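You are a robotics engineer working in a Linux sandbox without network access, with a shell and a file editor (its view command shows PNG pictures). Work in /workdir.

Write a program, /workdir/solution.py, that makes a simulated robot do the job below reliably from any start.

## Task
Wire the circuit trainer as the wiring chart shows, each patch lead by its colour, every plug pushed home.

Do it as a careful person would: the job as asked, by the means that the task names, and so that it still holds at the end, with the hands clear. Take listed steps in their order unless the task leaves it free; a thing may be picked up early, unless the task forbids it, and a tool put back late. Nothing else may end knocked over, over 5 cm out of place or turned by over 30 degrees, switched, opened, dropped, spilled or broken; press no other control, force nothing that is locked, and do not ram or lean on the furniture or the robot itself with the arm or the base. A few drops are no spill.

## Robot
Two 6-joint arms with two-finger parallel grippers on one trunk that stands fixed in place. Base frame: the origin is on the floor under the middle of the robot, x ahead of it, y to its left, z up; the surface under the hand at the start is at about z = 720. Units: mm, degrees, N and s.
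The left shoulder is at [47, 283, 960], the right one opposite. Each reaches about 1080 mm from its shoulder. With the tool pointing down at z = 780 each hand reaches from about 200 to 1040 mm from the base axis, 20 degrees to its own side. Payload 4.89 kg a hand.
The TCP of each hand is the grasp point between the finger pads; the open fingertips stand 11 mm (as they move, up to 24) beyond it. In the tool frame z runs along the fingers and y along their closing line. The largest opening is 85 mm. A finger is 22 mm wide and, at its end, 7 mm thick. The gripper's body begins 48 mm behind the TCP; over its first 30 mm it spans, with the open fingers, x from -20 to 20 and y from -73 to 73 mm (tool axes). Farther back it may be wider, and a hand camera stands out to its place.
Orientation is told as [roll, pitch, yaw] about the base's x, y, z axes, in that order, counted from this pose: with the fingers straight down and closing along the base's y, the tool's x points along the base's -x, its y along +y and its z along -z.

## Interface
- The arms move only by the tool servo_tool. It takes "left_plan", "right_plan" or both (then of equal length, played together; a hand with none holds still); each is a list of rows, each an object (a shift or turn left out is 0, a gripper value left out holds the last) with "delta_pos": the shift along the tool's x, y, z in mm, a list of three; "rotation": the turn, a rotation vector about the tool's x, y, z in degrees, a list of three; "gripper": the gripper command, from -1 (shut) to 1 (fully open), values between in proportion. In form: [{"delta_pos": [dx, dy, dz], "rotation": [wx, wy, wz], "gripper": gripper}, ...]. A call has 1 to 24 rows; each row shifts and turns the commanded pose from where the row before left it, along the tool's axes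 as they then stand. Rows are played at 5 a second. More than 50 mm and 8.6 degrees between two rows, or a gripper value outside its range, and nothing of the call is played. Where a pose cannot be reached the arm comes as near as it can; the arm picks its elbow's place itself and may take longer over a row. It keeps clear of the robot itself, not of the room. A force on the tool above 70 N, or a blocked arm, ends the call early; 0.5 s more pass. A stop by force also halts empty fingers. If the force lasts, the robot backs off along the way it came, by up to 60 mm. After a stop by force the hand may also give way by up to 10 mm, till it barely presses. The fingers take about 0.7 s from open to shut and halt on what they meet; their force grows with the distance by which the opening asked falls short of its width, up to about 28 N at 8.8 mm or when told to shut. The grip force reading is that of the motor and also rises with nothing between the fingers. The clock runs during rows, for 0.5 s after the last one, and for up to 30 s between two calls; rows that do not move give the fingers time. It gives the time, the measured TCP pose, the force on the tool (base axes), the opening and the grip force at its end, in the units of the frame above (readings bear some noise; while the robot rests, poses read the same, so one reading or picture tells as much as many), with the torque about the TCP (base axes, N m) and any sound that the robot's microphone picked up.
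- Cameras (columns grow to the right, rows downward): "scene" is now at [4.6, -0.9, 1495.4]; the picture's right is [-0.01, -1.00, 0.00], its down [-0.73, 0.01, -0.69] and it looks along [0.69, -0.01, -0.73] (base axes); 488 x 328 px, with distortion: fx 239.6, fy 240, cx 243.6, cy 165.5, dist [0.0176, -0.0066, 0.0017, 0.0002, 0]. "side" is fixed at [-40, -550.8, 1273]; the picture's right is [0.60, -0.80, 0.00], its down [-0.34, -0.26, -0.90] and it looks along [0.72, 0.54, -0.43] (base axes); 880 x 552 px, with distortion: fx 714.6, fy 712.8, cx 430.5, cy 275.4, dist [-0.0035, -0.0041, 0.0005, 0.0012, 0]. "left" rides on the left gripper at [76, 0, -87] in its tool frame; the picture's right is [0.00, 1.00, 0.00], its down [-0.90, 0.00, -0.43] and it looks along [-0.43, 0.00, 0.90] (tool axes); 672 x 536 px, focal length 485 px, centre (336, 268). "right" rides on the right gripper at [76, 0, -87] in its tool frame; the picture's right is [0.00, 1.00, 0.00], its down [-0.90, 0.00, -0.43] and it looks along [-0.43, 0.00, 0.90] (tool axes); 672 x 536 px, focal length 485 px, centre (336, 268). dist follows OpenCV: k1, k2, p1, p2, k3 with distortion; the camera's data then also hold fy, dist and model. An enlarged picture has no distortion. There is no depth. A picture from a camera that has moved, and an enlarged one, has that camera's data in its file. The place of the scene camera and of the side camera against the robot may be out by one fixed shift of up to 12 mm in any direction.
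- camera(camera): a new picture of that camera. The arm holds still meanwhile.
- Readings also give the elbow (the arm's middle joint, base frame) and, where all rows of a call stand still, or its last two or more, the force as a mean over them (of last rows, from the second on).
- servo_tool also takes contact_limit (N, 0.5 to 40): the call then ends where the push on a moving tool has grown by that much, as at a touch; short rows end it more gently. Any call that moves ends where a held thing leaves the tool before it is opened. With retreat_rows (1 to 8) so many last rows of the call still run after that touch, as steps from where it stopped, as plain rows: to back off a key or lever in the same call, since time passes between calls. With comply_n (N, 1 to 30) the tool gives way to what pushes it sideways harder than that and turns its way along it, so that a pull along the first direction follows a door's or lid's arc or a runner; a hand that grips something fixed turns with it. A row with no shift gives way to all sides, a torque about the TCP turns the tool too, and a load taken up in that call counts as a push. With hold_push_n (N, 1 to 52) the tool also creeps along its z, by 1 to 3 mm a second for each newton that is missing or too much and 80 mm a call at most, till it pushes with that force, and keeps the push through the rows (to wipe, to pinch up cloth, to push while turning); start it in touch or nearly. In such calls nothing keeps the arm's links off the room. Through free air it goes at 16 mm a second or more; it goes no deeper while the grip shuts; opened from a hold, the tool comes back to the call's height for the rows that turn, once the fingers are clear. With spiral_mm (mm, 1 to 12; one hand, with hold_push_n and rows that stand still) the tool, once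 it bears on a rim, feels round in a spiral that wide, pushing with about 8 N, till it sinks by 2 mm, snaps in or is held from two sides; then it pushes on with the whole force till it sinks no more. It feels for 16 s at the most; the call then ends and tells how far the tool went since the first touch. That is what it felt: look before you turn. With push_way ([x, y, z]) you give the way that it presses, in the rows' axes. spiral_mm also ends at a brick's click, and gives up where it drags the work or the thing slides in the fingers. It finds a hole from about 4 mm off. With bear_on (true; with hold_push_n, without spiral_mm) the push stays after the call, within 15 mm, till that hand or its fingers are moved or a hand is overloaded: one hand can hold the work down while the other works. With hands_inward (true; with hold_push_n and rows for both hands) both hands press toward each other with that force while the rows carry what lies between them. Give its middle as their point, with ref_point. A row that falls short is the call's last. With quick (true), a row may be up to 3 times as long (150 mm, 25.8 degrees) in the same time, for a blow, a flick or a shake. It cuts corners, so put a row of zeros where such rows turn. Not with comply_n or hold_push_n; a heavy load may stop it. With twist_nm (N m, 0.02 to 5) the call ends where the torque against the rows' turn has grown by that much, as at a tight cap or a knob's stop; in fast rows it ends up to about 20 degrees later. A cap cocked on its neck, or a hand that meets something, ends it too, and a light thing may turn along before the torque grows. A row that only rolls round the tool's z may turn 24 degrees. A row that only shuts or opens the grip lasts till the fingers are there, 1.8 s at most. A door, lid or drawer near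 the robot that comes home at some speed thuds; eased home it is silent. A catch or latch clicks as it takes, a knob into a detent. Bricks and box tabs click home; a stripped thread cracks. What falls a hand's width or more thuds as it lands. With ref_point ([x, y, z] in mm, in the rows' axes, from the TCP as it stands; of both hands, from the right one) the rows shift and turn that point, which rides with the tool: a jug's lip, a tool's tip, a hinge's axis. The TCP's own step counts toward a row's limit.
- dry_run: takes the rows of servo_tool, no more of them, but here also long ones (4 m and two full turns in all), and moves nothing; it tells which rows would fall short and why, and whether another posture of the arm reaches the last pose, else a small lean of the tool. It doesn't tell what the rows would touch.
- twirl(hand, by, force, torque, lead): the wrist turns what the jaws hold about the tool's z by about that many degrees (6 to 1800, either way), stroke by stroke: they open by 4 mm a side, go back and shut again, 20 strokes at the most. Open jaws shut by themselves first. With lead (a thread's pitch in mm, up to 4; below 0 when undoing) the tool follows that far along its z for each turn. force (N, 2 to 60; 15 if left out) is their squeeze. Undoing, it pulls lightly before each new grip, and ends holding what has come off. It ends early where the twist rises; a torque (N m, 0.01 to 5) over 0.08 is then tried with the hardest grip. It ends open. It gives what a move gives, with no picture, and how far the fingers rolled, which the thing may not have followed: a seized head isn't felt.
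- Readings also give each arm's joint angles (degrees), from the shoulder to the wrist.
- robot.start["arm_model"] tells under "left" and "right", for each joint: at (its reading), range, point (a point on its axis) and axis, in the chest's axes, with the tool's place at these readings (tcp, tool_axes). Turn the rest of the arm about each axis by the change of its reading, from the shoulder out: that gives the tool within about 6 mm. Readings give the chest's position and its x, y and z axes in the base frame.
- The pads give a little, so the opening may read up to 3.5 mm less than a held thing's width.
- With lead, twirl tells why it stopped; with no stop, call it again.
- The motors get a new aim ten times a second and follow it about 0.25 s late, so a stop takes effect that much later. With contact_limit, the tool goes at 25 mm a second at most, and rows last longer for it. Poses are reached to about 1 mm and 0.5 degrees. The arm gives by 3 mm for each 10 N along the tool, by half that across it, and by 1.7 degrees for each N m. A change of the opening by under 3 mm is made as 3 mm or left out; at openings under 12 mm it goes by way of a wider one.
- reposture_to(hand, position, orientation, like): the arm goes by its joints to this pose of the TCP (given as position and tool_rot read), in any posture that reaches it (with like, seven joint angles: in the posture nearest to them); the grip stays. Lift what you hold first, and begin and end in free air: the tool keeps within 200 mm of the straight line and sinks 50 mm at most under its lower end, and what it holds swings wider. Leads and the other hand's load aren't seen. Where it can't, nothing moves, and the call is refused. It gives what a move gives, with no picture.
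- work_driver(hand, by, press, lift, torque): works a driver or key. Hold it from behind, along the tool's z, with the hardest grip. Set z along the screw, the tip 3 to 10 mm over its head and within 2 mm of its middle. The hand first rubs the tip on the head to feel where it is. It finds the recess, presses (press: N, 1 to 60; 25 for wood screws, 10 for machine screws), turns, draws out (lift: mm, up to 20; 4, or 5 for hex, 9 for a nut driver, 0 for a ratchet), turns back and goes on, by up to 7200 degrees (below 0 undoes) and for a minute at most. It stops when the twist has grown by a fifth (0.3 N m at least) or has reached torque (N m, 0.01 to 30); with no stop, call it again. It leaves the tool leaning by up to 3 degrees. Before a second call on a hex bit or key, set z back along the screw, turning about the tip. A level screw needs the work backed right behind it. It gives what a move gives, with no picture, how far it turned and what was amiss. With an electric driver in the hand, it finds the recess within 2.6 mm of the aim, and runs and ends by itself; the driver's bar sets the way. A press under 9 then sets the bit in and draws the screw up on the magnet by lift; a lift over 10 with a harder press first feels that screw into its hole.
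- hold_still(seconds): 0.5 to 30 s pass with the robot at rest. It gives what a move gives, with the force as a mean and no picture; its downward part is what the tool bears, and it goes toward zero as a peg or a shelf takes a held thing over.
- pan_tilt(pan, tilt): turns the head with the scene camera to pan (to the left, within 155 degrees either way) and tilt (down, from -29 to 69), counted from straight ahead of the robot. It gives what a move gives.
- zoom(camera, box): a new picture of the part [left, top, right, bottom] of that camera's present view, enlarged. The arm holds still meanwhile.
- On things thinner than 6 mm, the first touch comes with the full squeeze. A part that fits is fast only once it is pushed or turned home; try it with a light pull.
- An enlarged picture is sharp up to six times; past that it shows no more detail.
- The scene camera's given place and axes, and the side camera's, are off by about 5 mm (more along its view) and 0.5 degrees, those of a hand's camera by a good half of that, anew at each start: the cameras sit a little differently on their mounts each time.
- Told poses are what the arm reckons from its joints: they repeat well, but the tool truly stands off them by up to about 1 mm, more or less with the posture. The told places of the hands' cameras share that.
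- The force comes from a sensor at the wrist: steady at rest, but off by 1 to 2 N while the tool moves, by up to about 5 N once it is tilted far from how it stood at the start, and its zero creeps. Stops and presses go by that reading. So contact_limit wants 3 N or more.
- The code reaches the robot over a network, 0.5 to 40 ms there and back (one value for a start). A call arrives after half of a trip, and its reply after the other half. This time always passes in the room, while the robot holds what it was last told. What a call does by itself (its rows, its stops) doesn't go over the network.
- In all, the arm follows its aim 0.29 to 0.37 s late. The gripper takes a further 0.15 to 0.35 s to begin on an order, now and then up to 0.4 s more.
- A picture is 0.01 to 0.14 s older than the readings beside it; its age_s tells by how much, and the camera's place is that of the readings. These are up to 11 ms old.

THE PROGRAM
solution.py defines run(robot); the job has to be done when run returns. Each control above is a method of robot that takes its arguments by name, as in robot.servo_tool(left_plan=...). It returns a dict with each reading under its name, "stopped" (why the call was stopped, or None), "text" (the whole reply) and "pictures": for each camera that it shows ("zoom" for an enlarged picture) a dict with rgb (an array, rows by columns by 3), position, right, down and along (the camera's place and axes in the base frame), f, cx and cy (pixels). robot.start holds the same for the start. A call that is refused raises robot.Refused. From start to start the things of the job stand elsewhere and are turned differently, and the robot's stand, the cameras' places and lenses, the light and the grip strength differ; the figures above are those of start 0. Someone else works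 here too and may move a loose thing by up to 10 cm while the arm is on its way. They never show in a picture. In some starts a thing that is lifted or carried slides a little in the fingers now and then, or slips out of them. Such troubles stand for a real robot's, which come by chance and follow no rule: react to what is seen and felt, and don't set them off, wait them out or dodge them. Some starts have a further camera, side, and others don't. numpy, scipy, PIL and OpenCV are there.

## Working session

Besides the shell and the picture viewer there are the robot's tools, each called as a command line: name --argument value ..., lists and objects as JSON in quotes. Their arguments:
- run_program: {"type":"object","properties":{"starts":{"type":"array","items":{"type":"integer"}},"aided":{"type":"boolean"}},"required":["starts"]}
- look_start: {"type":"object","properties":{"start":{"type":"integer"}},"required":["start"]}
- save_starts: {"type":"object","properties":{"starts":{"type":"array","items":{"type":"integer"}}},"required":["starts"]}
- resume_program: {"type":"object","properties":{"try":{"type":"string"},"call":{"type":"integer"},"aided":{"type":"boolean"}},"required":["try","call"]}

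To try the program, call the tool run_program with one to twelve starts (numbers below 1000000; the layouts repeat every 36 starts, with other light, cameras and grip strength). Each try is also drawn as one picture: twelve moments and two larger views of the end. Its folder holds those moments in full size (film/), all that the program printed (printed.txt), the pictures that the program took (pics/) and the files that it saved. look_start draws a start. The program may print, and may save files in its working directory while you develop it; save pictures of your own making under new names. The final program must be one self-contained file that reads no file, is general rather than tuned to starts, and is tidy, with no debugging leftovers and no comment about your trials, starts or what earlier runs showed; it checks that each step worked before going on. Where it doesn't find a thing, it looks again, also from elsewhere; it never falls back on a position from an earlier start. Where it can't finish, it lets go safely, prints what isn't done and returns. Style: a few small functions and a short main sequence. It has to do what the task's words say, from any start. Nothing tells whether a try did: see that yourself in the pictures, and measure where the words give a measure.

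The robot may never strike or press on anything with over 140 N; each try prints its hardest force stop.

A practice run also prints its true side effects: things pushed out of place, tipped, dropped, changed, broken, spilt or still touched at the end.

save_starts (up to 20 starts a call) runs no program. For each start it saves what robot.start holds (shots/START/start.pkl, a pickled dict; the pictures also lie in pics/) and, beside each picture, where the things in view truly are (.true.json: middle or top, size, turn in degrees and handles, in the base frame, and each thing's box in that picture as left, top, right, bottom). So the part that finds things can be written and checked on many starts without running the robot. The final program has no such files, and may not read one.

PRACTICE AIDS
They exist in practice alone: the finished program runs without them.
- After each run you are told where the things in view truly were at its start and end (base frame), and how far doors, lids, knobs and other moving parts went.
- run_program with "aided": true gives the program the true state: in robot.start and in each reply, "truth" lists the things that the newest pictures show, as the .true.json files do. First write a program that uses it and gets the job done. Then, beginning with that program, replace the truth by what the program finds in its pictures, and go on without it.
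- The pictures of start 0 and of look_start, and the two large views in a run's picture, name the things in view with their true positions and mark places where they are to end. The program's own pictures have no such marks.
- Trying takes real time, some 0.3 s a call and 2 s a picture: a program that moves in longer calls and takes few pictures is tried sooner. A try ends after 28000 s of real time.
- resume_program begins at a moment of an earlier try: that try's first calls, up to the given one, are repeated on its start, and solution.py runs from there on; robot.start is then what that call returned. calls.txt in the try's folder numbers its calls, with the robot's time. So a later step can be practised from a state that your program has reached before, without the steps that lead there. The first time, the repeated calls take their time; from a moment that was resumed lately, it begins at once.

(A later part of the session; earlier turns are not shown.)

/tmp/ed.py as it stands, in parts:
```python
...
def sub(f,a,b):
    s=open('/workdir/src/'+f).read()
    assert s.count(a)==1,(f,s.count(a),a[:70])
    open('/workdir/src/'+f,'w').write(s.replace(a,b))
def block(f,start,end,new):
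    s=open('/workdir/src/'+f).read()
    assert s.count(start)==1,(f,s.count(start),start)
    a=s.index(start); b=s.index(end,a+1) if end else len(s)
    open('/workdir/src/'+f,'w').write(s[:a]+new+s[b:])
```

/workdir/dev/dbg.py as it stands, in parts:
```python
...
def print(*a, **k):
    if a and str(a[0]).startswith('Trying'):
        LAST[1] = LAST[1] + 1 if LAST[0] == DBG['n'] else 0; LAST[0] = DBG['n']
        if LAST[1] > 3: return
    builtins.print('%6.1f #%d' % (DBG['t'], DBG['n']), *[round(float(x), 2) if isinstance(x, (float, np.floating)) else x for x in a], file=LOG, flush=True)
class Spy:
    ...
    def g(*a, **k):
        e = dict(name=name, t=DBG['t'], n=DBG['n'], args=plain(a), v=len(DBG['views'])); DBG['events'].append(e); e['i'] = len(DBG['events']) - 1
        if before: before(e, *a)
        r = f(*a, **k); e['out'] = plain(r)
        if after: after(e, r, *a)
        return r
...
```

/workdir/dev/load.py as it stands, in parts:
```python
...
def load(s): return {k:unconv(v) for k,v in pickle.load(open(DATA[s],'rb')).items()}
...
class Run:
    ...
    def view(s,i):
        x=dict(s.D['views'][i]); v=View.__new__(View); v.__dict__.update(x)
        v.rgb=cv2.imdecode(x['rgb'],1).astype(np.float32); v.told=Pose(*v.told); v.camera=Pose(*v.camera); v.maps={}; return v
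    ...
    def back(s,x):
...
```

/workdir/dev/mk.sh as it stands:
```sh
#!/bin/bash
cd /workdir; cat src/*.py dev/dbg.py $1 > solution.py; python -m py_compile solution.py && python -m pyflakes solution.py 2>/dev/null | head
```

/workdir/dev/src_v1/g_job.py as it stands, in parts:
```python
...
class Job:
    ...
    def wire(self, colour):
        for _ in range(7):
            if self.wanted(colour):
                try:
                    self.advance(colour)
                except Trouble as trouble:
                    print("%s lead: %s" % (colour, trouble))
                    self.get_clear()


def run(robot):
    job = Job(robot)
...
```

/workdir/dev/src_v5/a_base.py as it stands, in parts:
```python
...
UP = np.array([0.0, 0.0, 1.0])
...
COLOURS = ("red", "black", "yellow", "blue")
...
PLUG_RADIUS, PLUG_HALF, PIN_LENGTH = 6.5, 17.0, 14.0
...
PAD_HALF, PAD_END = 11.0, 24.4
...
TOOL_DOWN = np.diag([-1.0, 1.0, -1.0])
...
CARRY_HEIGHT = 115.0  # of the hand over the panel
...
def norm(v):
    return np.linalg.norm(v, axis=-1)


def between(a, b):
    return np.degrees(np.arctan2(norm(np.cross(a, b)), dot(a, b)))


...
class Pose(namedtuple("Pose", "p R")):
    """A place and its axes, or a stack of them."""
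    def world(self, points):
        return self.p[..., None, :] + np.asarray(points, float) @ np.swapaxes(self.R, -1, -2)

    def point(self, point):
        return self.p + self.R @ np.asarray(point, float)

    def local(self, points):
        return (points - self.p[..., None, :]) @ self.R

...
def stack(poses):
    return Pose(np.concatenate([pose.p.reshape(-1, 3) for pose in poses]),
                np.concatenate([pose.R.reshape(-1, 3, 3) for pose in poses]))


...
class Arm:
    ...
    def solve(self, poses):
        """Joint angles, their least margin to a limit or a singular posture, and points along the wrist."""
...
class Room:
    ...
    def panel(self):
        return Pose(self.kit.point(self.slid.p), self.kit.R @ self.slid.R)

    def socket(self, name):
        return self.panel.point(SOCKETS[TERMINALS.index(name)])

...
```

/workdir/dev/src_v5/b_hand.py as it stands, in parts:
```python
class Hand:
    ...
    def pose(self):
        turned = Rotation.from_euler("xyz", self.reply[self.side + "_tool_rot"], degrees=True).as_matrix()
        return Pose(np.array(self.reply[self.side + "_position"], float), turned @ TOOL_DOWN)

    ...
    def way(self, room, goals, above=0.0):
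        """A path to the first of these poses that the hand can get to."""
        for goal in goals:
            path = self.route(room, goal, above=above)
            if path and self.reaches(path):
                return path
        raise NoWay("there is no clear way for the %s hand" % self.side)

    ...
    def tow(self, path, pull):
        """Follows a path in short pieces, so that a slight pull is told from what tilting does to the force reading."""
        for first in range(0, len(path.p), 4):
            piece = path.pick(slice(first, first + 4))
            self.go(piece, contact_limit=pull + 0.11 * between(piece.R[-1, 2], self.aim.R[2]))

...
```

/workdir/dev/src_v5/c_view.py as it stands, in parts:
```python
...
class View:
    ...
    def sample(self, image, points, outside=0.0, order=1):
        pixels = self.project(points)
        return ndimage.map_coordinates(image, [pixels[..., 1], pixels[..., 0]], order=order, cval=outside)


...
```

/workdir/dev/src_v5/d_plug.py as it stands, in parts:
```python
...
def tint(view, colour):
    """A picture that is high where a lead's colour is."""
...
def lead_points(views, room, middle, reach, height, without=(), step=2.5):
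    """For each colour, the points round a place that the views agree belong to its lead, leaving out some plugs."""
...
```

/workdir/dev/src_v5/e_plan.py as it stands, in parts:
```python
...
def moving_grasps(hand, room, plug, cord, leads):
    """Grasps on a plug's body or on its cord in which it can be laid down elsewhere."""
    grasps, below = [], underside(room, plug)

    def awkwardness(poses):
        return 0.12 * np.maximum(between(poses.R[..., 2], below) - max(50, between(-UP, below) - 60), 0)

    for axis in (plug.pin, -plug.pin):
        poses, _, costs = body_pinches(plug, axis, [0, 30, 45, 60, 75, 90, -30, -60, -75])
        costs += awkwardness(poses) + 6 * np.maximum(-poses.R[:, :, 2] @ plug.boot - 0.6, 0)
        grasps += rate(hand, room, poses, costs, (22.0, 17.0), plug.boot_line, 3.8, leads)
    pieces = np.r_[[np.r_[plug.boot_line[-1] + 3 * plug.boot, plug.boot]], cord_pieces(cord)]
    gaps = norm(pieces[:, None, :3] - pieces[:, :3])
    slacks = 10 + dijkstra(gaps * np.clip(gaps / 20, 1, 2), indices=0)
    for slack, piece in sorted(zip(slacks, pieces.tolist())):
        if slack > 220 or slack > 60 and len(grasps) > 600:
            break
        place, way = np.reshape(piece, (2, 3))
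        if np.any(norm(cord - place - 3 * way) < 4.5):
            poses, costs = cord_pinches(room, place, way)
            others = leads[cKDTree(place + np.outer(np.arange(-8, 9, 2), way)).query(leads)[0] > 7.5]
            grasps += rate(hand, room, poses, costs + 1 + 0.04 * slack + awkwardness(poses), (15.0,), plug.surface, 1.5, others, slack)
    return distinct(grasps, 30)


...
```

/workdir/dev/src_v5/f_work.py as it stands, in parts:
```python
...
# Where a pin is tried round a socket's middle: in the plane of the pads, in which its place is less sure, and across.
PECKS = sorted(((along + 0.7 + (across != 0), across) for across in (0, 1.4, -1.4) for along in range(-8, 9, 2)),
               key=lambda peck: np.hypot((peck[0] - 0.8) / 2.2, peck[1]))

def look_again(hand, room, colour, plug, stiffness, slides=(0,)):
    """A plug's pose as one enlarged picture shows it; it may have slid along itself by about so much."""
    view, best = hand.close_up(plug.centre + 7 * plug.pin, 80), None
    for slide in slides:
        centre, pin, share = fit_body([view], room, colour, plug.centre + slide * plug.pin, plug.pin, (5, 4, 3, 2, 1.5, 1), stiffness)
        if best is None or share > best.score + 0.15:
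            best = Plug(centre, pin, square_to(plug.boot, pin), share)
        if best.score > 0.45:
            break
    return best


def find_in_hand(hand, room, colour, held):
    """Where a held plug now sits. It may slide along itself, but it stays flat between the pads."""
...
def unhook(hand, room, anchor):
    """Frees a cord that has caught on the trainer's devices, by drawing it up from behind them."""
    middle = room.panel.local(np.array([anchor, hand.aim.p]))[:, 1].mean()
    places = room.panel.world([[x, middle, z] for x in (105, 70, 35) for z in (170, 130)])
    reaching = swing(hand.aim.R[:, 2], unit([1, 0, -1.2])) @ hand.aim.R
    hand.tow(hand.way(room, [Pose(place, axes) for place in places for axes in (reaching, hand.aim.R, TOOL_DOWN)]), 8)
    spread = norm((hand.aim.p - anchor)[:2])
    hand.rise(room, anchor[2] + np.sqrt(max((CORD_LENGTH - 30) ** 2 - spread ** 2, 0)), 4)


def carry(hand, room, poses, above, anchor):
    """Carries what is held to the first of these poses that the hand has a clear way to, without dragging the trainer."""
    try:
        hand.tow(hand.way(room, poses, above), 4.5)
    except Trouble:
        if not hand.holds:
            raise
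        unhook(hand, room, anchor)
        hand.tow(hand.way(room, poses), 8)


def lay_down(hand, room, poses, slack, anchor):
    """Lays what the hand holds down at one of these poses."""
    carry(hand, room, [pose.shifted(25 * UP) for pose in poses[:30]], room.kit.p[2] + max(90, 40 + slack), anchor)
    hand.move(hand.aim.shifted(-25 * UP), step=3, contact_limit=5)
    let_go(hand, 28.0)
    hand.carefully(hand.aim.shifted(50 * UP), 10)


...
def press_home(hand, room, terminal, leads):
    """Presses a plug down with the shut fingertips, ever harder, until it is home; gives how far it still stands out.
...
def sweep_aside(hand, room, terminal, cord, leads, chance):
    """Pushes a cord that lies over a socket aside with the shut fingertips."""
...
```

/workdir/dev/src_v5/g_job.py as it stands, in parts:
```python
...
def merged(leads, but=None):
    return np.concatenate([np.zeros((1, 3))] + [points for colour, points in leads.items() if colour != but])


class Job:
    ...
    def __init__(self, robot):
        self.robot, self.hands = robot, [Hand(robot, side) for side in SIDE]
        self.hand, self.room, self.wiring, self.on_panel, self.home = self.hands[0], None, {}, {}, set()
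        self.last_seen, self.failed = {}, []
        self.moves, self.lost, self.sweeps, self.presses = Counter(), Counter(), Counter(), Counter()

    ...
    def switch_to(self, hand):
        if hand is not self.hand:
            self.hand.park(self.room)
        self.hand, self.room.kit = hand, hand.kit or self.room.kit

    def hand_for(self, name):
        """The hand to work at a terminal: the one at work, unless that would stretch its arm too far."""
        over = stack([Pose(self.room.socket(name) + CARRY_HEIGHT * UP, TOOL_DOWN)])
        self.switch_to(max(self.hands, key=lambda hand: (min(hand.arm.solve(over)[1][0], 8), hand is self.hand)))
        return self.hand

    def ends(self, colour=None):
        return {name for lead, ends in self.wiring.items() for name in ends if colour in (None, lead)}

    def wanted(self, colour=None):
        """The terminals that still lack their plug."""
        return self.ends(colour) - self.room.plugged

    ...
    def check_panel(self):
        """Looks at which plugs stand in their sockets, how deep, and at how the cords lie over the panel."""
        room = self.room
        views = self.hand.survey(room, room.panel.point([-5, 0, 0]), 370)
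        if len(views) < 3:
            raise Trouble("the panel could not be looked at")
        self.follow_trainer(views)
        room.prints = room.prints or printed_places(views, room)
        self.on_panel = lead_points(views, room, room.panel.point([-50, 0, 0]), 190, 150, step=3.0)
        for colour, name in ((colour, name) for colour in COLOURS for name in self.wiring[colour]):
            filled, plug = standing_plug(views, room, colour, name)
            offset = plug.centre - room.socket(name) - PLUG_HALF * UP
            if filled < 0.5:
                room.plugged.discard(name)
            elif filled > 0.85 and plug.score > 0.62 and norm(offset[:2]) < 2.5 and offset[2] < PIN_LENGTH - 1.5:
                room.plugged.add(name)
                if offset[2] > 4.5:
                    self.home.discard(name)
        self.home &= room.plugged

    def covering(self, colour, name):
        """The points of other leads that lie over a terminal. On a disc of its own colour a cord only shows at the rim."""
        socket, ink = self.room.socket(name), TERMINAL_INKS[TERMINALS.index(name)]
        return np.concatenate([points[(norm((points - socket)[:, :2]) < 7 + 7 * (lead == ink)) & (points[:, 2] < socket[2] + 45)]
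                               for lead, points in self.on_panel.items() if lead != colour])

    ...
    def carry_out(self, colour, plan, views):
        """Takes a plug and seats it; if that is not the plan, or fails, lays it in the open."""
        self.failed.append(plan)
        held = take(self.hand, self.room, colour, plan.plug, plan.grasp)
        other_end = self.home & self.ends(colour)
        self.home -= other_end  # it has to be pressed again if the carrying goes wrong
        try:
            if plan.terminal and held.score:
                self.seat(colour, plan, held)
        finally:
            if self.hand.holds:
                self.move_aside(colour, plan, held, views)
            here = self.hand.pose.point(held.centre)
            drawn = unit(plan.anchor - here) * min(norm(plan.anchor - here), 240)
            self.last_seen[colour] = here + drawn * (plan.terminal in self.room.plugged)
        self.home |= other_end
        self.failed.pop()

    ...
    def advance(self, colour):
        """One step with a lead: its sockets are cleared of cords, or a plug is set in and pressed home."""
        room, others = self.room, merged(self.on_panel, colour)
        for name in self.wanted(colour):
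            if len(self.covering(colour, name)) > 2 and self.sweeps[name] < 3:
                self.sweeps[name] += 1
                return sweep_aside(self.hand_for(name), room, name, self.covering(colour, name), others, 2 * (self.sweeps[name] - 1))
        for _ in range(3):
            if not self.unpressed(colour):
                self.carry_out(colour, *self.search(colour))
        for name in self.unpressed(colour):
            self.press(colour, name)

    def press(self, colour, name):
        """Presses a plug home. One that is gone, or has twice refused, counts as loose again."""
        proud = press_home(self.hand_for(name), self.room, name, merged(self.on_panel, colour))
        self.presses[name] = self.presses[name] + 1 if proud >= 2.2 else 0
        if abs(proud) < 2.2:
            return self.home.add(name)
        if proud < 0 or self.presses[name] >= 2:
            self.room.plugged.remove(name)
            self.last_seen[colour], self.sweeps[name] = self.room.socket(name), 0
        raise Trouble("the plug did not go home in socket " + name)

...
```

```bash
cd /workdir && cat dev/ed.py && cat > dev/e1.py <<'EOF'
exec(open('/workdir/dev/ed.py').read())
sub('f_work.py','''PECKS = sorted(((along + 0.7 + (across != 0), across) for across in (0, 1.4, -1.4) for along in range(-8, 9, 2)),
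               key=lambda peck: np.hypot((peck[0] - 0.8) / 2.2, peck[1]))''',
'''PECKS = sorted(((0.8 + 1.3 * (along + across / 2), 0.95 * across) for across in range(-2, 3) for along in range(-5, 6)),
               key=lambda peck: np.hypot((peck[0] - 0.6) / 2.4, peck[1]))[:29]''')
sub('f_work.py','''        if best.score > 0.45:
            break
    return best
''','''        if best.score > 0.45:
            break
    body = (best.surface + best.centre) / 2
    foreign = max(np.mean(view.sample(tint(view, other), body) > 0.5) for other in set(COLOURS) - {colour, "black"})
    return best if foreign < 0.75 else best._replace(score=0.0)
''')
sub('f_work.py','''"""A plug's pose as one enlarged picture shows it; it may have slid along itself by about so much."""''',
'''"""A plug's pose in one enlarged picture, with no score if its colour is wrong; it may have slid along itself by so much."""''')
sub('f_work.py','''for axes in (reaching, hand.aim.R, TOOL_DOWN)]), 8)''','''for axes in (reaching, hand.aim.R, TOOL_DOWN)]), 6)''')
sub('f_work.py','''def carry(hand, room, poses, above, anchor):''','''def carry(hand, room, poses, above, anchor, slack=0.0):''')
sub('f_work.py','''    except Trouble:
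        if not hand.holds:
            raise
        unhook(hand, room, anchor)
        hand.tow(hand.way(room, poses), 8)''','''    except Trouble as trouble:
        if not hand.holds:
            raise
        if slack < 60 and not isinstance(trouble, NoWay):
            unhook(hand, room, anchor)
        hand.tow(hand.way(room, poses), 6)''')
sub('f_work.py','''max(90, 40 + slack), anchor)''','''max(90, 40 + slack), anchor, slack)''')
sub('e_plan.py','''    gaps = norm(pieces[:, None, :3] - pieces[:, :3])
    slacks = 10 + dijkstra(gaps * np.clip(gaps / 20, 1, 2), indices=0)''',
'''    gaps, kinks = norm(pieces[:, None, :3] - pieces[:, :3]), norm(np.cross(pieces[:, None, 3:], pieces[:, 3:])) ** 4
    slacks = 10 + dijkstra(np.maximum(gaps * np.clip(gaps / 20, 1, 2), 70 * kinks), indices=0)''')
block('g_job.py','    def hand_for(self, name):','    def ends(self','''    def at_terminal(self, step, name, *arguments):
        """Does a step at a terminal with the hand at work or, if its arm would stretch too far or finds no way, with the other."""
        over = stack([Pose(self.room.socket(name) + height * UP, TOOL_DOWN) for height in (PAD_END, CARRY_HEIGHT)])
        spare, best = sorted(self.hands, key=lambda hand: (min(*hand.arm.solve(over)[1], 8), hand is self.hand))
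        self.switch_to(best)
        try:
            return step(best, self.room, name, *arguments)
        except NoWay:
            self.switch_to(spare)
            return step(spare, self.room, name, *arguments)

''')
sub('g_job.py','''return sweep_aside(self.hand_for(name), room, name, self.covering(colour, name), others, 2 * (self.sweeps[name] - 1))''',
'''return self.at_terminal(sweep_aside, name, cord, merged(self.on_panel, colour), 2 * (self.sweeps[name] - 1))''')
sub('g_job.py','''        room, others = self.room, merged(self.on_panel, colour)
        for name in self.wanted(colour):
            if len(self.covering(colour, name)) > 2 and self.sweeps[name] < 3:''','''        for name in self.wanted(colour):
            cord = self.covering(colour, name)
            if len(cord) > 2 and self.sweeps[name] < 3:''')
sub('g_job.py','''press_home(self.hand_for(name), self.room, name, merged(self.on_panel, colour))''','''self.at_terminal(press_home, name, merged(self.on_panel, colour))''')
sub('g_job.py','''        if abs(proud) < 2.2:
            return self.home.add(name)''','''        if abs(proud) < 2.2:
            self.just_felt.add(name)
            return self.home.add(name)''')
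sub('g_job.py','''        self.last_seen, self.failed = {}, []''','''        self.last_seen, self.failed, self.just_felt = {}, [], set()''')
sub('g_job.py','''            if filled < 0.5:
                room.plugged.discard(name)
            elif filled > 0.85 and plug.score > 0.62 and norm(offset[:2]) < 2.5 and offset[2] < PIN_LENGTH - 1.5:
                room.plugged.add(name)
                if offset[2] > 4.5:
                    self.home.discard(name)
        self.home &= room.plugged
''','''            stands = filled > 0.85 and plug.score > 0.62 and norm(offset[:2]) < 2.5 and offset[2] < PIN_LENGTH - 1.5
            if stands and self.presses[name] < 2:
                room.plugged.add(name)
            if (filled < 0.5 or stands and offset[2] > 4.5) and name not in self.just_felt:
                self.home.discard(name)
''')
sub('g_job.py','''        """Looks at which plugs stand in their sockets, how deep, and at how the cords lie over the panel."""''',
'''        """Looks at how the cords lie over the panel and which plugs stand in it; a doubtful one is to be felt for."""''')
sub('g_job.py','''        self.failed.append(plan)
''','''        self.failed.append(plan)
        self.just_felt.clear()
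''')
EOF
python dev/e1.py && cat > dev/t_q.py <<'EOF'
exec(open('/workdir/dev/load.py').read())
own=[];foreign=[]
for name in sorted(os.listdir('/workdir/runs')):
    if not name.startswith('035'): continue
    R=Run(name)
    for e in R.events:
        if e['name']=='look_again' and 'out' in e:
            v=R.view(e['v']); p=R.back(e['out']); c=e['args'][2]; body=(p.surface+p.centre)/2
            f={o:np.mean(v.sample(tint(v,o),body)>0.5) for o in ('red','yellow','blue')}
            if c!='black': own.append((round(f[c],2),c,name,e['i']))
            foreign.append((round(max(x for o,x in f.items() if o!=c),2),c,name,e['i']))
print(len(own),sorted(own)[:14]); print(sorted(foreign)[-8:])
EOF
python dev/t_q.py | sed 's/np.float64//g'
```

```text
import re
def sub(f,a,b):
    s=open('/workdir/src/'+f).read()
    assert s.count(a)==1,(f,s.count(a),a[:70])
    open('/workdir/src/'+f,'w').write(s.replace(a,b))
def block(f,start,end,new):
    s=open('/workdir/src/'+f).read()
    assert s.count(start)==1,(f,s.count(start),start)
    a=s.index(start); b=s.index(end,a+1) if end else len(s)
    open('/workdir/src/'+f,'w').write(s[:a]+new+s[b:])
180 [((0.42), 'blue', '035_start73', 199), ((0.55), 'yellow', '035_start99', 250), ((0.65), 'yellow', '035_start107', 150), ((0.68), 'yellow', '035_start99', 244), ((0.77), 'blue', '035_start73', 193), ((0.81), 'yellow', '035_start77', 283), ((0.84), 'blue', '035_start76', 167), ((0.84), 'yellow', '035_start107', 130), ((0.84), 'yellow', '035_start91', 156), ((0.87), 'blue', '035_start74', 228), ((0.87), 'yellow', '035_start104', 128), ((0.87), 'yellow', '035_start107', 149), ((0.9), 'blue', '035_start107', 208), ((0.9), 'blue', '035_start78', 157)]
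[((0.0), 'yellow', '035_start99', 130), ((0.0), 'yellow', '035_start99', 145), ((0.0), 'yellow', '035_start99', 146), ((0.0), 'yellow', '035_start99', 238), ((0.0), 'yellow', '035_start99', 244), ((0.0), 'yellow', '035_start99', 249), ((0.0), 'yellow', '035_start99', 250), ((0.1), 'black', '035_start88', 360)]
```

```bash
cd /workdir && sed -i 's/foreign < 0.75/foreign < 0.6/' src/f_work.py && cat > dev/t_q.py <<'EOF'
exec(open('/workdir/dev/load.py').read())
for name,i in (('035_start108',126),('034_start72',14),('034_start72',34),('035_start77',159)):
    R=Run(name); e=R.events[i]; job,colour,plan,views=R.back(e['args'])
    room=job.room; V=[R.view(k) for k in views]
    P=lead_points(V,room,plan.plug.centre,120,110,[plan.plug])
    G=moving_grasps(job.hand,room,plan.plug,P[colour],merged(P))
    print(name,[(round(g.cost,1),int(g.slack),int(between(g.pose.R[:,2],-UP)),*room.kit.local(g.pose.point([0,0,20])[None])[0].round().astype(int).tolist()) for g in G[:12]])
    print('  chart',room.kit.local(room.chart.world([[0,-213,0],[0,213,0]])))
EOF
python dev/t_q.py | sed 's/np.float64//g'
```

```text
035_start108 [((8.8), 63, 50, 18, -166, 4), ((9.6), 176, 30, -7, -106, 19), ((9.6), 176, 30, -7, -106, 19), ((9.8), 181, 22, -15, -105, 16), ((9.8), 181, 37, -13, -101, 17), ((9.8), 181, 37, -13, -101, 17), ((9.8), 181, 22, -15, -105, 16), ((9.8), 176, 1, -13, -106, 21), ((9.8), 176, 1, -13, -106, 21), ((9.8), 176, 13, -13, -105, 21), ((9.8), 176, 13, -13, -105, 21), ((9.8), 176, 13, -13, -106, 21)]
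  chart [[ 138.31 -127.63  -53.39]
 [ 255.33  281.98  -53.39]]
034_start72 [((8.6), 34, 46, 52, -176, -6), ((8.6), 34, 46, 52, -176, -6), ((8.8), 34, 49, 52, -176, -5), ((8.8), 34, 49, 52, -176, -5), ((9.1), 34, 66, 54, -177, -10), ((9.2), 34, 52, 52, -176, -5), ((9.2), 34, 52, 52, -176, -5), ((9.2), 103, 3, 7, -190, -35), ((9.2), 103, 3, 7, -190, -35), ((10.1), 125, 3, -16, -193, -35), ((12.9), 113, 12, -3, -193, -36)]
  chart [[ 141.19 -128.37  -53.59]
 [ 257.14  281.55  -53.59]]
034_start72 [((3.9), 10, 41, -124, -124, -27), ((3.9), 10, 41, -124, -124, -27), ((4.0), 22, 15, -131, -114, -34), ((4.0), 22, 15, -131, -114, -34), ((4.0), 22, 20, -128, -117, -35), ((4.0), 22, 20, -128, -117, -35), ((4.3), 10, 33, -124, -124, -27), ((4.3), 10, 33, -124, -124, -27), ((4.3), 22, 4, -131, -114, -31), ((4.3), 22, 4, -131, -114, -31), ((4.5), 25, 44, -135, -113, -29), ((4.5), 25, 44, -135, -113, -29)]
  chart [[ 141.19 -128.37  -53.59]
 [ 257.14  281.55  -53.59]]
035_start77 [((8.0), 113, 56, -45, 161, 31), ((8.0), 113, 56, -45, 161, 31), ((8.4), 113, 58, -44, 161, 32), ((8.4), 113, 58, -44, 161, 32), ((8.4), 113, 53, -45, 161, 31), ((8.4), 113, 53, -45, 161, 31), ((8.8), 113, 62, -43, 161, 32), ((8.8), 113, 62, -43, 161, 32), ((8.9), 113, 51, -46, 163, 31), ((8.9), 113, 51, -46, 163, 31), ((9.0), 113, 52, -46, 162, 31), ((9.0), 113, 52, -46, 162, 31)]
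  chart [[ 134.41 -287.48  -53.7 ]
 [ 148.73  138.28  -53.7 ]]
```

```bash
cd /workdir && cat > dev/e1.py <<'EOF'
exec(open('/workdir/dev/ed.py').read())
sub('e_plan.py','np.maximum(gaps * np.clip(gaps / 20, 1, 2), 70 * kinks)','gaps * np.clip(gaps / 20, 1, 2) + 60 * kinks')
sub('e_plan.py','pieces[:, 3:])) ** 4','pieces[:, 3:])) ** 6')
sub('f_work.py','hand.tow(hand.way(room, poses), 6)','hand.tow(hand.way(room, poses), 5)')
EOF
python dev/e1.py; python dev/t_q.py | sed 's/np.float64//g' | grep -v chart | cut -c1-400; dev/mk.sh
```

```text
035_start108 [((8.9), 65, 50, 18, -166, 4), ((10.5), 65, 63, 18, -166, 4), ((11.2), 215, 30, -7, -106, 19), ((11.2), 215, 30, -7, -106, 19), ((11.4), 215, 1, -13, -106, 21), ((11.4), 215, 1, -13, -106, 21), ((11.4), 215, 13, -13, -105, 21), ((11.4), 215, 13, -13, -105, 21), ((11.4), 215, 13, -13, -106, 21), ((11.4), 215, 13, -13, -106, 21), ((11.6), 215, 26, -10, -107, 23), ((11.6), 215, 26, -10, 
 [ 255.33  281.98  -53.39]]
034_start72 [((8.9), 42, 46, 52, -176, -6), ((8.9), 42, 46, 52, -176, -6), ((9.1), 42, 49, 52, -176, -5), ((9.1), 42, 49, 52, -176, -5), ((9.4), 42, 66, 54, -177, -10), ((9.5), 42, 52, 52, -176, -5), ((9.5), 42, 52, 52, -176, -5), ((9.5), 111, 3, 7, -190, -35), ((9.5), 111, 3, 7, -190, -35), ((10.4), 134, 3, -16, -193, -35), ((13.2), 122, 12, -3, -193, -36)]
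 [ 257.14  281.55  -53.59]]
034_start72 [((3.9), 10, 41, -124, -124, -27), ((3.9), 10, 41, -124, -124, -27), ((4.0), 22, 15, -131, -114, -34), ((4.0), 22, 15, -131, -114, -34), ((4.0), 22, 20, -128, -117, -35), ((4.0), 22, 20, -128, -117, -35), ((4.3), 10, 33, -124, -124, -27), ((4.3), 10, 33, -124, -124, -27), ((4.4), 22, 4, -131, -114, -31), ((4.4), 22, 4, -131, -114, -31), ((4.5), 26, 44, -135, -113, -29), ((4.5), 26, 44,
 [ 257.14  281.55  -53.59]]
035_start77 [((8.0), 113, 56, -45, 161, 31), ((8.0), 113, 56, -45, 161, 31), ((8.4), 113, 58, -44, 161, 32), ((8.4), 113, 58, -44, 161, 32), ((8.4), 113, 53, -45, 161, 31), ((8.4), 113, 53, -45, 161, 31), ((8.8), 113, 62, -43, 161, 32), ((8.8), 113, 62, -43, 161, 32), ((8.9), 113, 51, -46, 163, 31), ((8.9), 113, 51, -46, 163, 31), ((9.0), 113, 52, -46, 162, 31), ((9.0), 113, 52, -46, 162, 31)]
 [ 148.73  138.28  -53.7 ]]
```

run_program --starts '[144,180,124,143,113,79,80,81,82,83,84,85]'

```text
start 144: the program ran to its end; ended at 1492 s after 919 calls; force stops 0; side effects: none; picture: runs/039_start144/film.png
truly, at the start (base frame, mm): red patch lead middle [707.0, 416.0, 734.0]; red patch plug middle [689.0, 352.0, 726.0], turned -175.0 degrees; red patch plug middle [744.0, 319.0, 735.0], turned 119.0 degrees; black patch lead middle [703.0, 220.0, 741.0]; black patch plug middle [748.0, 178.0, 735.0], turned 3.0 degrees; black patch plug middle [723.0, 145.0, 757.0], turned -90.0 degrees; yellow patch lead middle [701.0, -222.0, 763.0]; yellow patch plug middle [752.0, -237.0, 735.0], turned 147.0 degrees; yellow patch plug middle [754.0, -290.0, 735.0], turned 39.0 degrees; blue patch lead middle [665.0, -410.0, 735.0]; blue patch plug middle [769.0, -349.0, 735.0], turned -33.0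 degrees; blue patch plug middle [728.0, -452.0, 726.0], turned 40.0 degrees; circuit trainer middle [668.0, -50.0, 778.0], turned -90.0 degrees; trainer kit board middle [613.0, -50.0, 733.0], turned -90.0 degrees
truly, at the end (base frame, mm): red patch lead middle [664.0, 63.0, 801.0]; red patch plug middle [650.0, 5.0, 783.0], turned 70.0 degrees; red patch plug middle [650.0, 75.0, 783.0], turned 59.0 degrees; black patch lead middle [641.0, 27.0, 788.0]; black patch plug middle [650.0, -110.0, 783.0], turned -165.0 degrees; black patch plug middle [606.0, 5.0, 783.0], turned -125.0 degrees; yellow patch lead middle [574.0, -182.0, 760.0]; yellow patch plug middle [650.0, -175.0, 783.0], turned -39.0 degrees; yellow patch plug middle [606.0, -110.0, 783.0], turned -117.0 degrees; blue patch lead middle [601.0, -82.0, 783.0]; blue patch plug middle [606.0, 75.0, 783.0], turned -98.0 degrees; blue patch plug middle [606.0, -175.0, 783.0], turned -64.0 degrees

start 180: the program ran to its end; ended at 1465 s after 949 calls; force stops 0; side effects: none; picture: runs/039_start180/film.png
truly, at the start (base frame, mm): red patch lead middle [706.0, 416.0, 734.0]; red patch plug middle [689.0, 352.0, 726.0], turned -175.0 degrees; red patch plug middle [744.0, 319.0, 735.0], turned 119.0 degrees; black patch lead middle [703.0, 221.0, 741.0]; black patch plug middle [748.0, 178.0, 735.0], turned 3.0 degrees; black patch plug middle [723.0, 145.0, 757.0], turned -90.0 degrees; yellow patch lead middle [702.0, -222.0, 763.0]; yellow patch plug middle [752.0, -237.0, 735.0], turned 147.0 degrees; yellow patch plug middle [754.0, -290.0, 735.0], turned 39.0 degrees; blue patch lead middle [666.0, -409.0, 735.0]; blue patch plug middle [769.0, -348.0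, 735.0], turned -33.0 degrees; blue patch plug middle [728.0, -452.0, 726.0], turned 40.0 degrees; circuit trainer middle [668.0, -50.0, 778.0], turned -90.0 degrees; trainer kit board middle [613.0, -50.0, 733.0], turned -90.0 degrees
truly, at the end (base frame, mm): red patch lead middle [648.0, 96.0, 775.0]; red patch plug middle [650.0, 5.0, 783.0], turned -103.0 degrees; red patch plug middle [650.0, 75.0, 783.0], turned 58.0 degrees; black patch lead middle [614.0, 25.0, 781.0]; black patch plug middle [606.0, 5.0, 783.0], turned -89.0 degrees; yellow patch lead middle [636.0, -91.0, 800.0]; yellow patch plug middle [650.0, -175.0, 783.0], turned 175.0 degrees; yellow patch plug middle [606.0, -110.0, 783.0], turned -102.0 degrees; blue patch lead middle [601.0, -42.0, 796.0]; blue patch plug middle [606.0, -175.0, 783.0], turned -131.0 degrees; blue patch plug middle [606.0, 75.0, 783.0], turned -118.0 degrees

start 124: the program ran to its end; ended at 1713 s after 1082 calls; force stops 0; side effects: none; picture: runs/039_start124/film.png
truly, at the start (base frame, mm): red patch lead middle [631.0, 405.0, 737.0]; red patch plug middle [730.0, 425.0, 757.0], turned -91.0 degrees; red patch plug middle [729.0, 380.0, 757.0], turned -91.0 degrees; black patch lead middle [703.0, 294.0, 751.0]; black patch plug middle [669.0, 352.0, 735.0], turned -12.0 degrees; black patch plug middle [751.0, 317.0, 735.0], turned -177.0 degrees; yellow patch lead middle [699.0, -151.0, 745.0]; yellow patch plug middle [718.0, -105.0, 757.0], turned -91.0 degrees; yellow patch plug middle [750.0, -131.0, 735.0], turned -21.0 degrees; blue patch lead middle [726.0, -166.0, 753.0]; blue patch plug middle [743.0, -185.0, 735.0], turned 171.0 degrees; blue patch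 plug middle [701.0, -286.0, 737.0], turned -180.0 degrees; circuit trainer middle [667.0, 92.0, 778.0], turned -91.0 degrees; trainer kit board middle [612.0, 93.0, 733.0], turned -91.0 degrees
truly, at the end (base frame, mm): red patch lead middle [572.0, 202.0, 767.0]; red patch plug middle [650.0, 207.0, 783.0], turned -144.0 degrees; red patch plug middle [643.0, 137.0, 783.0], turned -82.0 degrees; black patch lead middle [600.0, 69.0, 789.0]; black patch plug middle [600.0, 141.0, 783.0], turned -161.0 degrees; black patch plug middle [633.0, 22.0, 783.0], turned -154.0 degrees; yellow patch lead middle [605.0, -39.0, 797.0]; yellow patch plug middle [627.0, -42.0, 783.0], turned -27.0 degrees; yellow patch plug middle [589.0, 26.0, 783.0], turned -131.0 degrees; blue patch lead middle [556.0, 82.0, 779.0]; blue patch plug middle [583.0, -38.0, 783.0], turned -115.0 degrees; blue patch plug middle [606.0, 211.0, 783.0], turned -131.0 degrees

start 143: the program ran to its end; ended at 1404 s after 870 calls; force stops 0; side effects: none; picture: runs/039_start143/film.png
truly, at the start (base frame, mm): red patch lead middle [744.0, 340.0, 749.0]; red patch plug middle [773.0, 385.0, 757.0], turned -90.0 degrees; red patch plug middle [806.0, 338.0, 735.0], turned -2.0 degrees; black patch lead middle [767.0, 286.0, 748.0]; black patch plug middle [842.0, 316.0, 730.0], turned 31.0 degrees; black patch plug middle [813.0, 249.0, 735.0], turned -40.0 degrees; yellow patch lead middle [734.0, -191.0, 752.0]; yellow patch plug middle [814.0, -164.0, 735.0], turned 1.0 degrees; yellow patch plug middle [822.0, -220.0, 735.0], turned 25.0 degrees; blue patch lead middle [709.0, -283.0, 741.0]; blue patch plug middle [773.0, -240.0, 757.0], turned -93.0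 degrees; blue patch plug middle [820.0, -268.0, 735.0], turned -20.0 degrees; circuit trainer middle [718.0, 50.0, 778.0], turned -90.0 degrees; trainer kit board middle [663.0, 50.0, 733.0], turned -90.0 degrees
truly, at the end (base frame, mm): red patch lead middle [696.0, 142.0, 788.0]; red patch plug middle [700.0, 175.0, 783.0], turned -149.0 degrees; red patch plug middle [700.0, 105.0, 783.0], turned 110.0 degrees; black patch lead middle [681.0, 85.0, 787.0]; black patch plug middle [656.0, 105.0, 783.0], turned -64.0 degrees; black patch plug middle [700.0, -10.0, 783.0], turned -151.0 degrees; yellow patch lead middle [649.0, 15.0, 793.0]; yellow patch plug middle [656.0, -10.0, 783.0], turned -73.0 degrees; yellow patch plug middle [700.0, -75.0, 783.0], turned -166.0 degrees; blue patch lead middle [611.0, 63.0, 760.0]; blue patch plug middle [656.0, -75.0, 783.0], turned -109.0 degrees; blue patch plug middle [656.0, 175.0, 783.0], turned -134.0 degrees

start 113: the program ran to its end; ended at 1390 s after 857 calls; force stops 0; side effects: none; picture: runs/039_start113/film.png
truly, at the start (base frame, mm): red patch lead middle [686.0, 321.0, 736.0]; red patch plug middle [796.0, 354.0, 735.0], turned -10.0 degrees; red patch plug middle [773.0, 290.0, 757.0], turned -90.0 degrees; black patch lead middle [812.0, 197.0, 766.0]; black patch plug middle [811.0, 252.0, 735.0], turned -28.0 degrees; black patch plug middle [846.0, 170.0, 729.0], turned 64.0 degrees; yellow patch lead middle [867.0, -192.0, 773.0]; yellow patch plug middle [800.0, -204.0, 735.0], turned -9.0 degrees; yellow patch plug middle [805.0, -242.0, 735.0], turned -26.0 degrees; blue patch lead middle [749.0, -374.0, 731.0]; blue patch plug middle [773.0, -290.0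, 757.0], turned -90.0 degrees; blue patch plug middle [822.0, -347.0, 735.0], turned 125.0 degrees; circuit trainer middle [718.0, 0.0, 778.0], turned -90.0 degrees; trainer kit board middle [663.0, 0.0, 733.0], turned -90.0 degrees
truly, at the end (base frame, mm): red patch lead middle [630.0, 106.0, 778.0]; red patch plug middle [700.0, 125.0, 783.0], turned -151.0 degrees; red patch plug middle [700.0, 55.0, 783.0], turned -55.0 degrees; black patch lead middle [681.0, -11.0, 805.0]; black patch plug middle [700.0, -60.0, 783.0], turned -162.0 degrees; black patch plug middle [656.0, 55.0, 783.0], turned -73.0 degrees; yellow patch lead middle [699.0, -92.0, 786.0]; yellow patch plug middle [700.0, -125.0, 783.0], turned -40.0 degrees; yellow patch plug middle [656.0, -60.0, 783.0], turned -60.0 degrees; blue patch lead middle [653.0, 9.0, 801.0]; blue patch plug middle [656.0, -125.0, 783.0], turned -98.0 degrees; blue patch plug middle [656.0, 125.0, 783.0], turned -95.0 degrees

start 79: the program ran to its end; ended at 1309 s after 807 calls; force stops 0; side effects: none; picture: runs/039_start79/film.png
truly, at the start (base frame, mm): red patch lead middle [634.0, 398.0, 734.0]; red patch plug middle [737.0, 437.0, 726.0], turned 52.0 degrees; red patch plug middle [720.0, 342.0, 757.0], turned -91.0 degrees; black patch lead middle [699.0, 307.0, 748.0]; black patch plug middle [754.0, 281.0, 735.0], turned -19.0 degrees; black patch plug middle [718.0, 247.0, 757.0], turned -91.0 degrees; yellow patch lead middle [660.0, -216.0, 746.0]; yellow patch plug middle [711.0, -143.0, 757.0], turned -91.0 degrees; yellow patch plug middle [751.0, -216.0, 735.0], turned 78.0 degrees; blue patch lead middle [779.0, -398.0, 726.0]; blue patch plug middle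 [729.0, -314.0, 735.0], turned 71.0 degrees; blue patch plug middle [763.0, -353.0, 726.0], turned -153.0 degrees; circuit trainer middle [660.0, 53.0, 778.0], turned -91.0 degrees; trainer kit board middle [605.0, 54.0, 733.0], turned -91.0 degrees
truly, at the end (base frame, mm): red patch lead middle [577.0, 179.0, 789.0]; red patch plug middle [644.0, 179.0, 783.0], turned -156.0 degrees; red patch plug middle [643.0, 109.0, 783.0], turned -81.0 degrees; black patch lead middle [623.0, 77.0, 777.0]; black patch plug middle [641.0, -6.0, 783.0], turned -138.0 degrees; black patch plug middle [599.0, 109.0, 783.0], turned -95.0 degrees; yellow patch lead middle [569.0, -45.0, 778.0]; yellow patch plug middle [640.0, -71.0, 783.0], turned -40.0 degrees; yellow patch plug middle [597.0, -6.0, 783.0], turned -117.0 degrees; blue patch lead middle [529.0, 55.0, 777.0]; blue patch plug middle [600.0, 179.0, 783.0], turned -7.0 degrees; blue patch plug middle [596.0, -71.0, 783.0], turned -122.0 degrees

start 80: the program ran to its end; ended at 1279 s after 759 calls; force stops 0; side effects: none; picture: runs/039_start80/film.png
truly, at the start (base frame, mm): red patch lead middle [681.0, 483.0, 726.0]; red patch plug middle [699.0, 413.0, 726.0], turned -50.0 degrees; red patch plug middle [720.0, 386.0, 733.0], turned 109.0 degrees; black patch lead middle [726.0, 265.0, 756.0]; black patch plug middle [783.0, 237.0, 726.0], turned 16.0 degrees; black patch plug middle [750.0, 228.0, 735.0], turned 28.0 degrees; yellow patch lead middle [692.0, -182.0, 757.0]; yellow patch plug middle [749.0, -211.0, 735.0], turned 0.0 degrees; yellow patch plug middle [720.0, -233.0, 757.0], turned -90.0 degrees; blue patch lead middle [689.0, -291.0, 744.0]; blue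 patch plug middle [750.0, -297.0, 735.0], turned 2.0 degrees; blue patch plug middle [700.0, -384.0, 729.0], turned -62.0 degrees; circuit trainer middle [663.0, 7.0, 778.0], turned -90.0 degrees; trainer kit board middle [608.0, 6.0, 733.0], turned -90.0 degrees
truly, at the end (base frame, mm): red patch lead middle [641.0, 183.0, 777.0]; red patch plug middle [645.0, 132.0, 783.0], turned 146.0 degrees; red patch plug middle [645.0, 61.0, 783.0], turned -132.0 degrees; black patch lead middle [629.0, 55.0, 791.0]; black patch plug middle [646.0, -53.0, 783.0], turned 146.0 degrees; black patch plug middle [601.0, 61.0, 783.0], turned -110.0 degrees; yellow patch lead middle [580.0, -17.0, 767.0]; yellow patch plug middle [647.0, -118.0, 783.0], turned -155.0 degrees; yellow patch plug middle [602.0, -54.0, 783.0], turned -88.0 degrees; blue patch lead middle [527.0, 6.0, 776.0]; blue patch plug middle [601.0, 131.0, 783.0], turned -100.0 degrees; blue patch plug middle [603.0, -119.0, 783.0], turned -80.0 degrees

start 81: the program ran to its end; ended at 1884 s after 1156 calls; force stops 0; side effects: none; picture: runs/039_start81/film.png
truly, at the start (base frame, mm): red patch lead middle [667.0, 431.0, 733.0]; red patch plug middle [692.0, 424.0, 735.0], turned -15.0 degrees; red patch plug middle [724.0, 348.0, 757.0], turned -90.0 degrees; black patch lead middle [711.0, 295.0, 756.0]; black patch plug middle [772.0, 323.0, 735.0], turned 62.0 degrees; black patch plug middle [781.0, 244.0, 735.0], turned -74.0 degrees; yellow patch lead middle [620.0, -156.0, 738.0]; yellow patch plug middle [720.0, -137.0, 757.0], turned -90.0 degrees; yellow patch plug middle [719.0, -181.0, 757.0], turned -96.0 degrees; blue patch lead middle [628.0,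 -267.0, 738.0]; blue patch plug middle [663.0, -188.0, 735.0], turned 164.0 degrees; blue patch plug middle [726.0, -326.0, 730.0], turned -98.0 degrees; circuit trainer middle [666.0, 59.0, 778.0], turned -90.0 degrees; trainer kit board middle [611.0, 59.0, 733.0], turned -90.0 degrees
truly, at the end (base frame, mm): red patch lead middle [699.0, 220.0, 773.0]; red patch plug middle [647.0, 126.0, 783.0], turned 162.0 degrees; red patch plug middle [649.0, 196.0, 783.0], turned -153.0 degrees; black patch lead middle [619.0, 94.0, 794.0]; black patch plug middle [603.0, 127.0, 783.0], turned -59.0 degrees; black patch plug middle [643.0, 11.0, 783.0], turned -173.0 degrees; yellow patch lead middle [549.0, -50.0, 769.0]; yellow patch plug middle [641.0, -54.0, 783.0], turned -154.0 degrees; yellow patch plug middle [599.0, 12.0, 783.0], turned -93.0 degrees; blue patch lead middle [560.0, 76.0, 782.0]; blue patch plug middle [605.0, 197.0, 783.0], turned -110.0 degrees; blue patch plug middle [597.0, -53.0, 783.0], turned -94.0 degrees

start 82: the program ran to its end; ended at 1341 s after 808 calls; force stops 2, the hardest at 92 N; side effects: none; picture: runs/039_start82/film.png
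truly, at the start (base frame, mm): red patch lead middle [629.0, 447.0, 731.0]; red patch plug middle [689.0, 432.0, 735.0], turned 28.0 degrees; red patch plug middle [669.0, 356.0, 757.0], turned -90.0 degrees; black patch lead middle [712.0, 250.0, 736.0]; black patch plug middle [759.0, 262.0, 726.0], turned 28.0 degrees; black patch plug middle [765.0, 173.0, 728.0], turned 5.0 degrees; yellow patch lead middle [652.0, -201.0, 750.0]; yellow patch plug middle [672.0, -129.0, 757.0], turned -90.0 degrees; yellow patch plug middle [714.0, -198.0, 735.0], turned 100.0 degrees; blue patch lead middle [598.0, -287.0, 736.0]; blue patch plug middle [672.0, -224.0, 757.0], turned -90.0 degrees; blue patch plug middle [705.0, -331.0, 726.0], turned -54.0 degrees; circuit trainer middle [616.0, 65.0, 778.0], turned -90.0 degrees; trainer kit board middle [561.0, 65.0, 733.0], turned -90.0 degrees
truly, at the end (base frame, mm): red patch lead middle [584.0, 192.0, 777.0]; red patch plug middle [598.0, 120.0, 783.0], turned 74.0 degrees; red patch plug middle [597.0, 190.0, 783.0], turned -37.0 degrees; black patch lead middle [573.0, 122.0, 791.0]; black patch plug middle [554.0, 120.0, 783.0], turned -92.0 degrees; black patch plug middle [599.0, 5.0, 783.0], turned -117.0 degrees; yellow patch lead middle [568.0, -35.0, 797.0]; yellow patch plug middle [599.0, -60.0, 783.0], turned -39.0 degrees; yellow patch plug middle [555.0, 5.0, 783.0], turned -107.0 degrees; blue patch lead middle [542.0, 39.0, 794.0]; blue patch plug middle [555.0, -60.0, 783.0], turned -117.0 degrees; blue patch plug middle [553.0, 190.0, 783.0], turned -97.0 degrees

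start 83: the program ran to its end; ended at 1364 s after 882 calls; force stops 0; side effects: none; picture: runs/039_start83/film.png
truly, at the start (base frame, mm): red patch lead middle [759.0, 337.0, 728.0]; red patch plug middle [678.0, 318.0, 726.0], turned -117.0 degrees; red patch plug middle [709.0, 241.0, 735.0], turned -18.0 degrees; black patch lead middle [739.0, 83.0, 752.0]; black patch plug middle [727.0, 179.0, 736.0], turned -67.0 degrees; black patch plug middle [732.0, 141.0, 735.0], turned -36.0 degrees; yellow patch lead middle [577.0, -284.0, 737.0]; yellow patch plug middle [675.0, -262.0, 757.0], turned -90.0 degrees; yellow patch plug middle [675.0, -307.0, 757.0], turned -90.0 degrees; blue patch lead middle [595.0, -411.0, 732.0]; blue patch plug middle [675.0, -357.0, 757.0], turned -90.0 degrees; blue patch plug middle [708.0, -466.0, 726.0], turned -26.0 degrees; circuit trainer middle [621.0, -67.0, 778.0], turned -90.0 degrees; trainer kit board middle [566.0, -66.0, 733.0], turned -90.0 degrees
truly, at the end (base frame, mm): red patch lead middle [564.0, 105.0, 777.0]; red patch plug middle [605.0, 59.0, 783.0], turned -167.0 degrees; red patch plug middle [604.0, -11.0, 783.0], turned -163.0 degrees; black patch lead middle [589.0, -52.0, 785.0]; black patch plug middle [604.0, -126.0, 783.0], turned -116.0 degrees; black patch plug middle [560.0, -11.0, 783.0], turned -88.0 degrees; yellow patch lead middle [517.0, -141.0, 773.0]; yellow patch plug middle [603.0, -191.0, 783.0], turned -157.0 degrees; yellow patch plug middle [560.0, -126.0, 783.0], turned -95.0 degrees; blue patch lead middle [508.0, -55.0, 783.0]; blue patch plug middle [559.0, -191.0, 783.0], turned -87.0 degrees; blue patch plug middle [561.0, 59.0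, 783.0], turned -157.0 degrees

start 84: the program ran to its end; ended at 1360 s after 812 calls; force stops 0; side effects: none; picture: runs/039_start84/film.png
truly, at the start (base frame, mm): red patch lead middle [684.0, 447.0, 731.0]; red patch plug middle [745.0, 429.0, 735.0], turned 32.0 degrees; red patch plug middle [726.0, 356.0, 757.0], turned -91.0 degrees; black patch lead middle [746.0, 282.0, 746.0]; black patch plug middle [778.0, 282.0, 736.0], turned -4.0 degrees; black patch plug middle [800.0, 249.0, 729.0], turned 41.0 degrees; yellow patch lead middle [704.0, -138.0, 744.0]; yellow patch plug middle [755.0, -152.0, 735.0], turned -46.0 degrees; yellow patch plug middle [716.0, -174.0, 757.0], turned -91.0 degrees; blue patch lead middle [670.0, -283.0, 742.0]; blue patch plug middle [715.0, -224.0, 757.0], turned -91.0 degrees; blue patch plug middle [733.0, -309.0, 734.0], turned -63.0 degrees; circuit trainer middle [665.0, 67.0, 778.0], turned -91.0 degrees; trainer kit board middle [610.0, 68.0, 733.0], turned -91.0 degrees; wiring chart middle [943.0, 51.0, 853.0], turned -89.0 degrees
truly, at the end (base frame, mm): red patch lead middle [680.0, 211.0, 773.0]; red patch plug middle [648.0, 122.0, 783.0], turned -129.0 degrees; red patch plug middle [648.0, 192.0, 783.0], turned -151.0 degrees; black patch lead middle [647.0, 84.0, 782.0]; black patch plug middle [604.0, 123.0, 783.0], turned -127.0 degrees; black patch plug middle [646.0, 7.0, 783.0], turned 171.0 degrees; yellow patch lead middle [575.0, 31.0, 769.0]; yellow patch plug middle [645.0, -58.0, 783.0], turned -165.0 degrees; yellow patch plug middle [602.0, 8.0, 783.0], turned -87.0 degrees; blue patch lead middle [598.0, 52.0, 786.0]; blue patch plug middle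 [604.0, 193.0, 783.0], turned -110.0 degrees; blue patch plug middle [601.0, -57.0, 783.0], turned -118.0 degrees

start 85: the program ran to its end; ended at 1503 s after 919 calls; force stops 0; side effects: none; picture: runs/039_start85/film.png
truly, at the start (base frame, mm): red patch lead middle [703.0, 289.0, 739.0]; red patch plug middle [738.0, 333.0, 726.0], turned 81.0 degrees; red patch plug middle [809.0, 251.0, 726.0], turned -18.0 degrees; black patch lead middle [764.0, 193.0, 754.0]; black patch plug middle [829.0, 196.0, 726.0], turned 89.0 degrees; black patch plug middle [757.0, 163.0, 736.0], turned -177.0 degrees; yellow patch lead middle [771.0, -337.0, 751.0]; yellow patch plug middle [769.0, -239.0, 735.0], turned -114.0 degrees; yellow patch plug middle [751.0, -310.0, 735.0], turned 11.0 degrees; blue patch lead middle [683.0, -440.0, 731.0]; blue patch plug middle [721.0, -337.0, 757.0], turned -91.0 degrees; blue patch plug middle [752.0, -451.0, 726.0], turned 123.0 degrees; circuit trainer middle [672.0, -46.0, 778.0], turned -91.0 degrees; trainer kit board middle [617.0, -44.0, 733.0], turned -91.0 degrees
truly, at the end (base frame, mm): red patch lead middle [683.0, 109.0, 780.0]; red patch plug middle [656.0, 10.0, 783.0], turned 83.0 degrees; red patch plug middle [658.0, 80.0, 783.0], turned -149.0 degrees; black patch lead middle [617.0, -42.0, 786.0]; black patch plug middle [612.0, 11.0, 783.0], turned -117.0 degrees; black patch plug middle [653.0, -105.0, 783.0], turned -151.0 degrees; yellow patch lead middle [633.0, -110.0, 789.0]; yellow patch plug middle [609.0, -104.0, 783.0], turned -88.0 degrees; yellow patch plug middle [652.0, -170.0, 783.0], turned -170.0 degrees; blue patch lead middle [624.0, -59.0,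 794.0]; blue patch plug middle [614.0, 81.0, 783.0], turned 46.0 degrees; blue patch plug middle [608.0, -169.0, 783.0], turned -73.0 degrees
```

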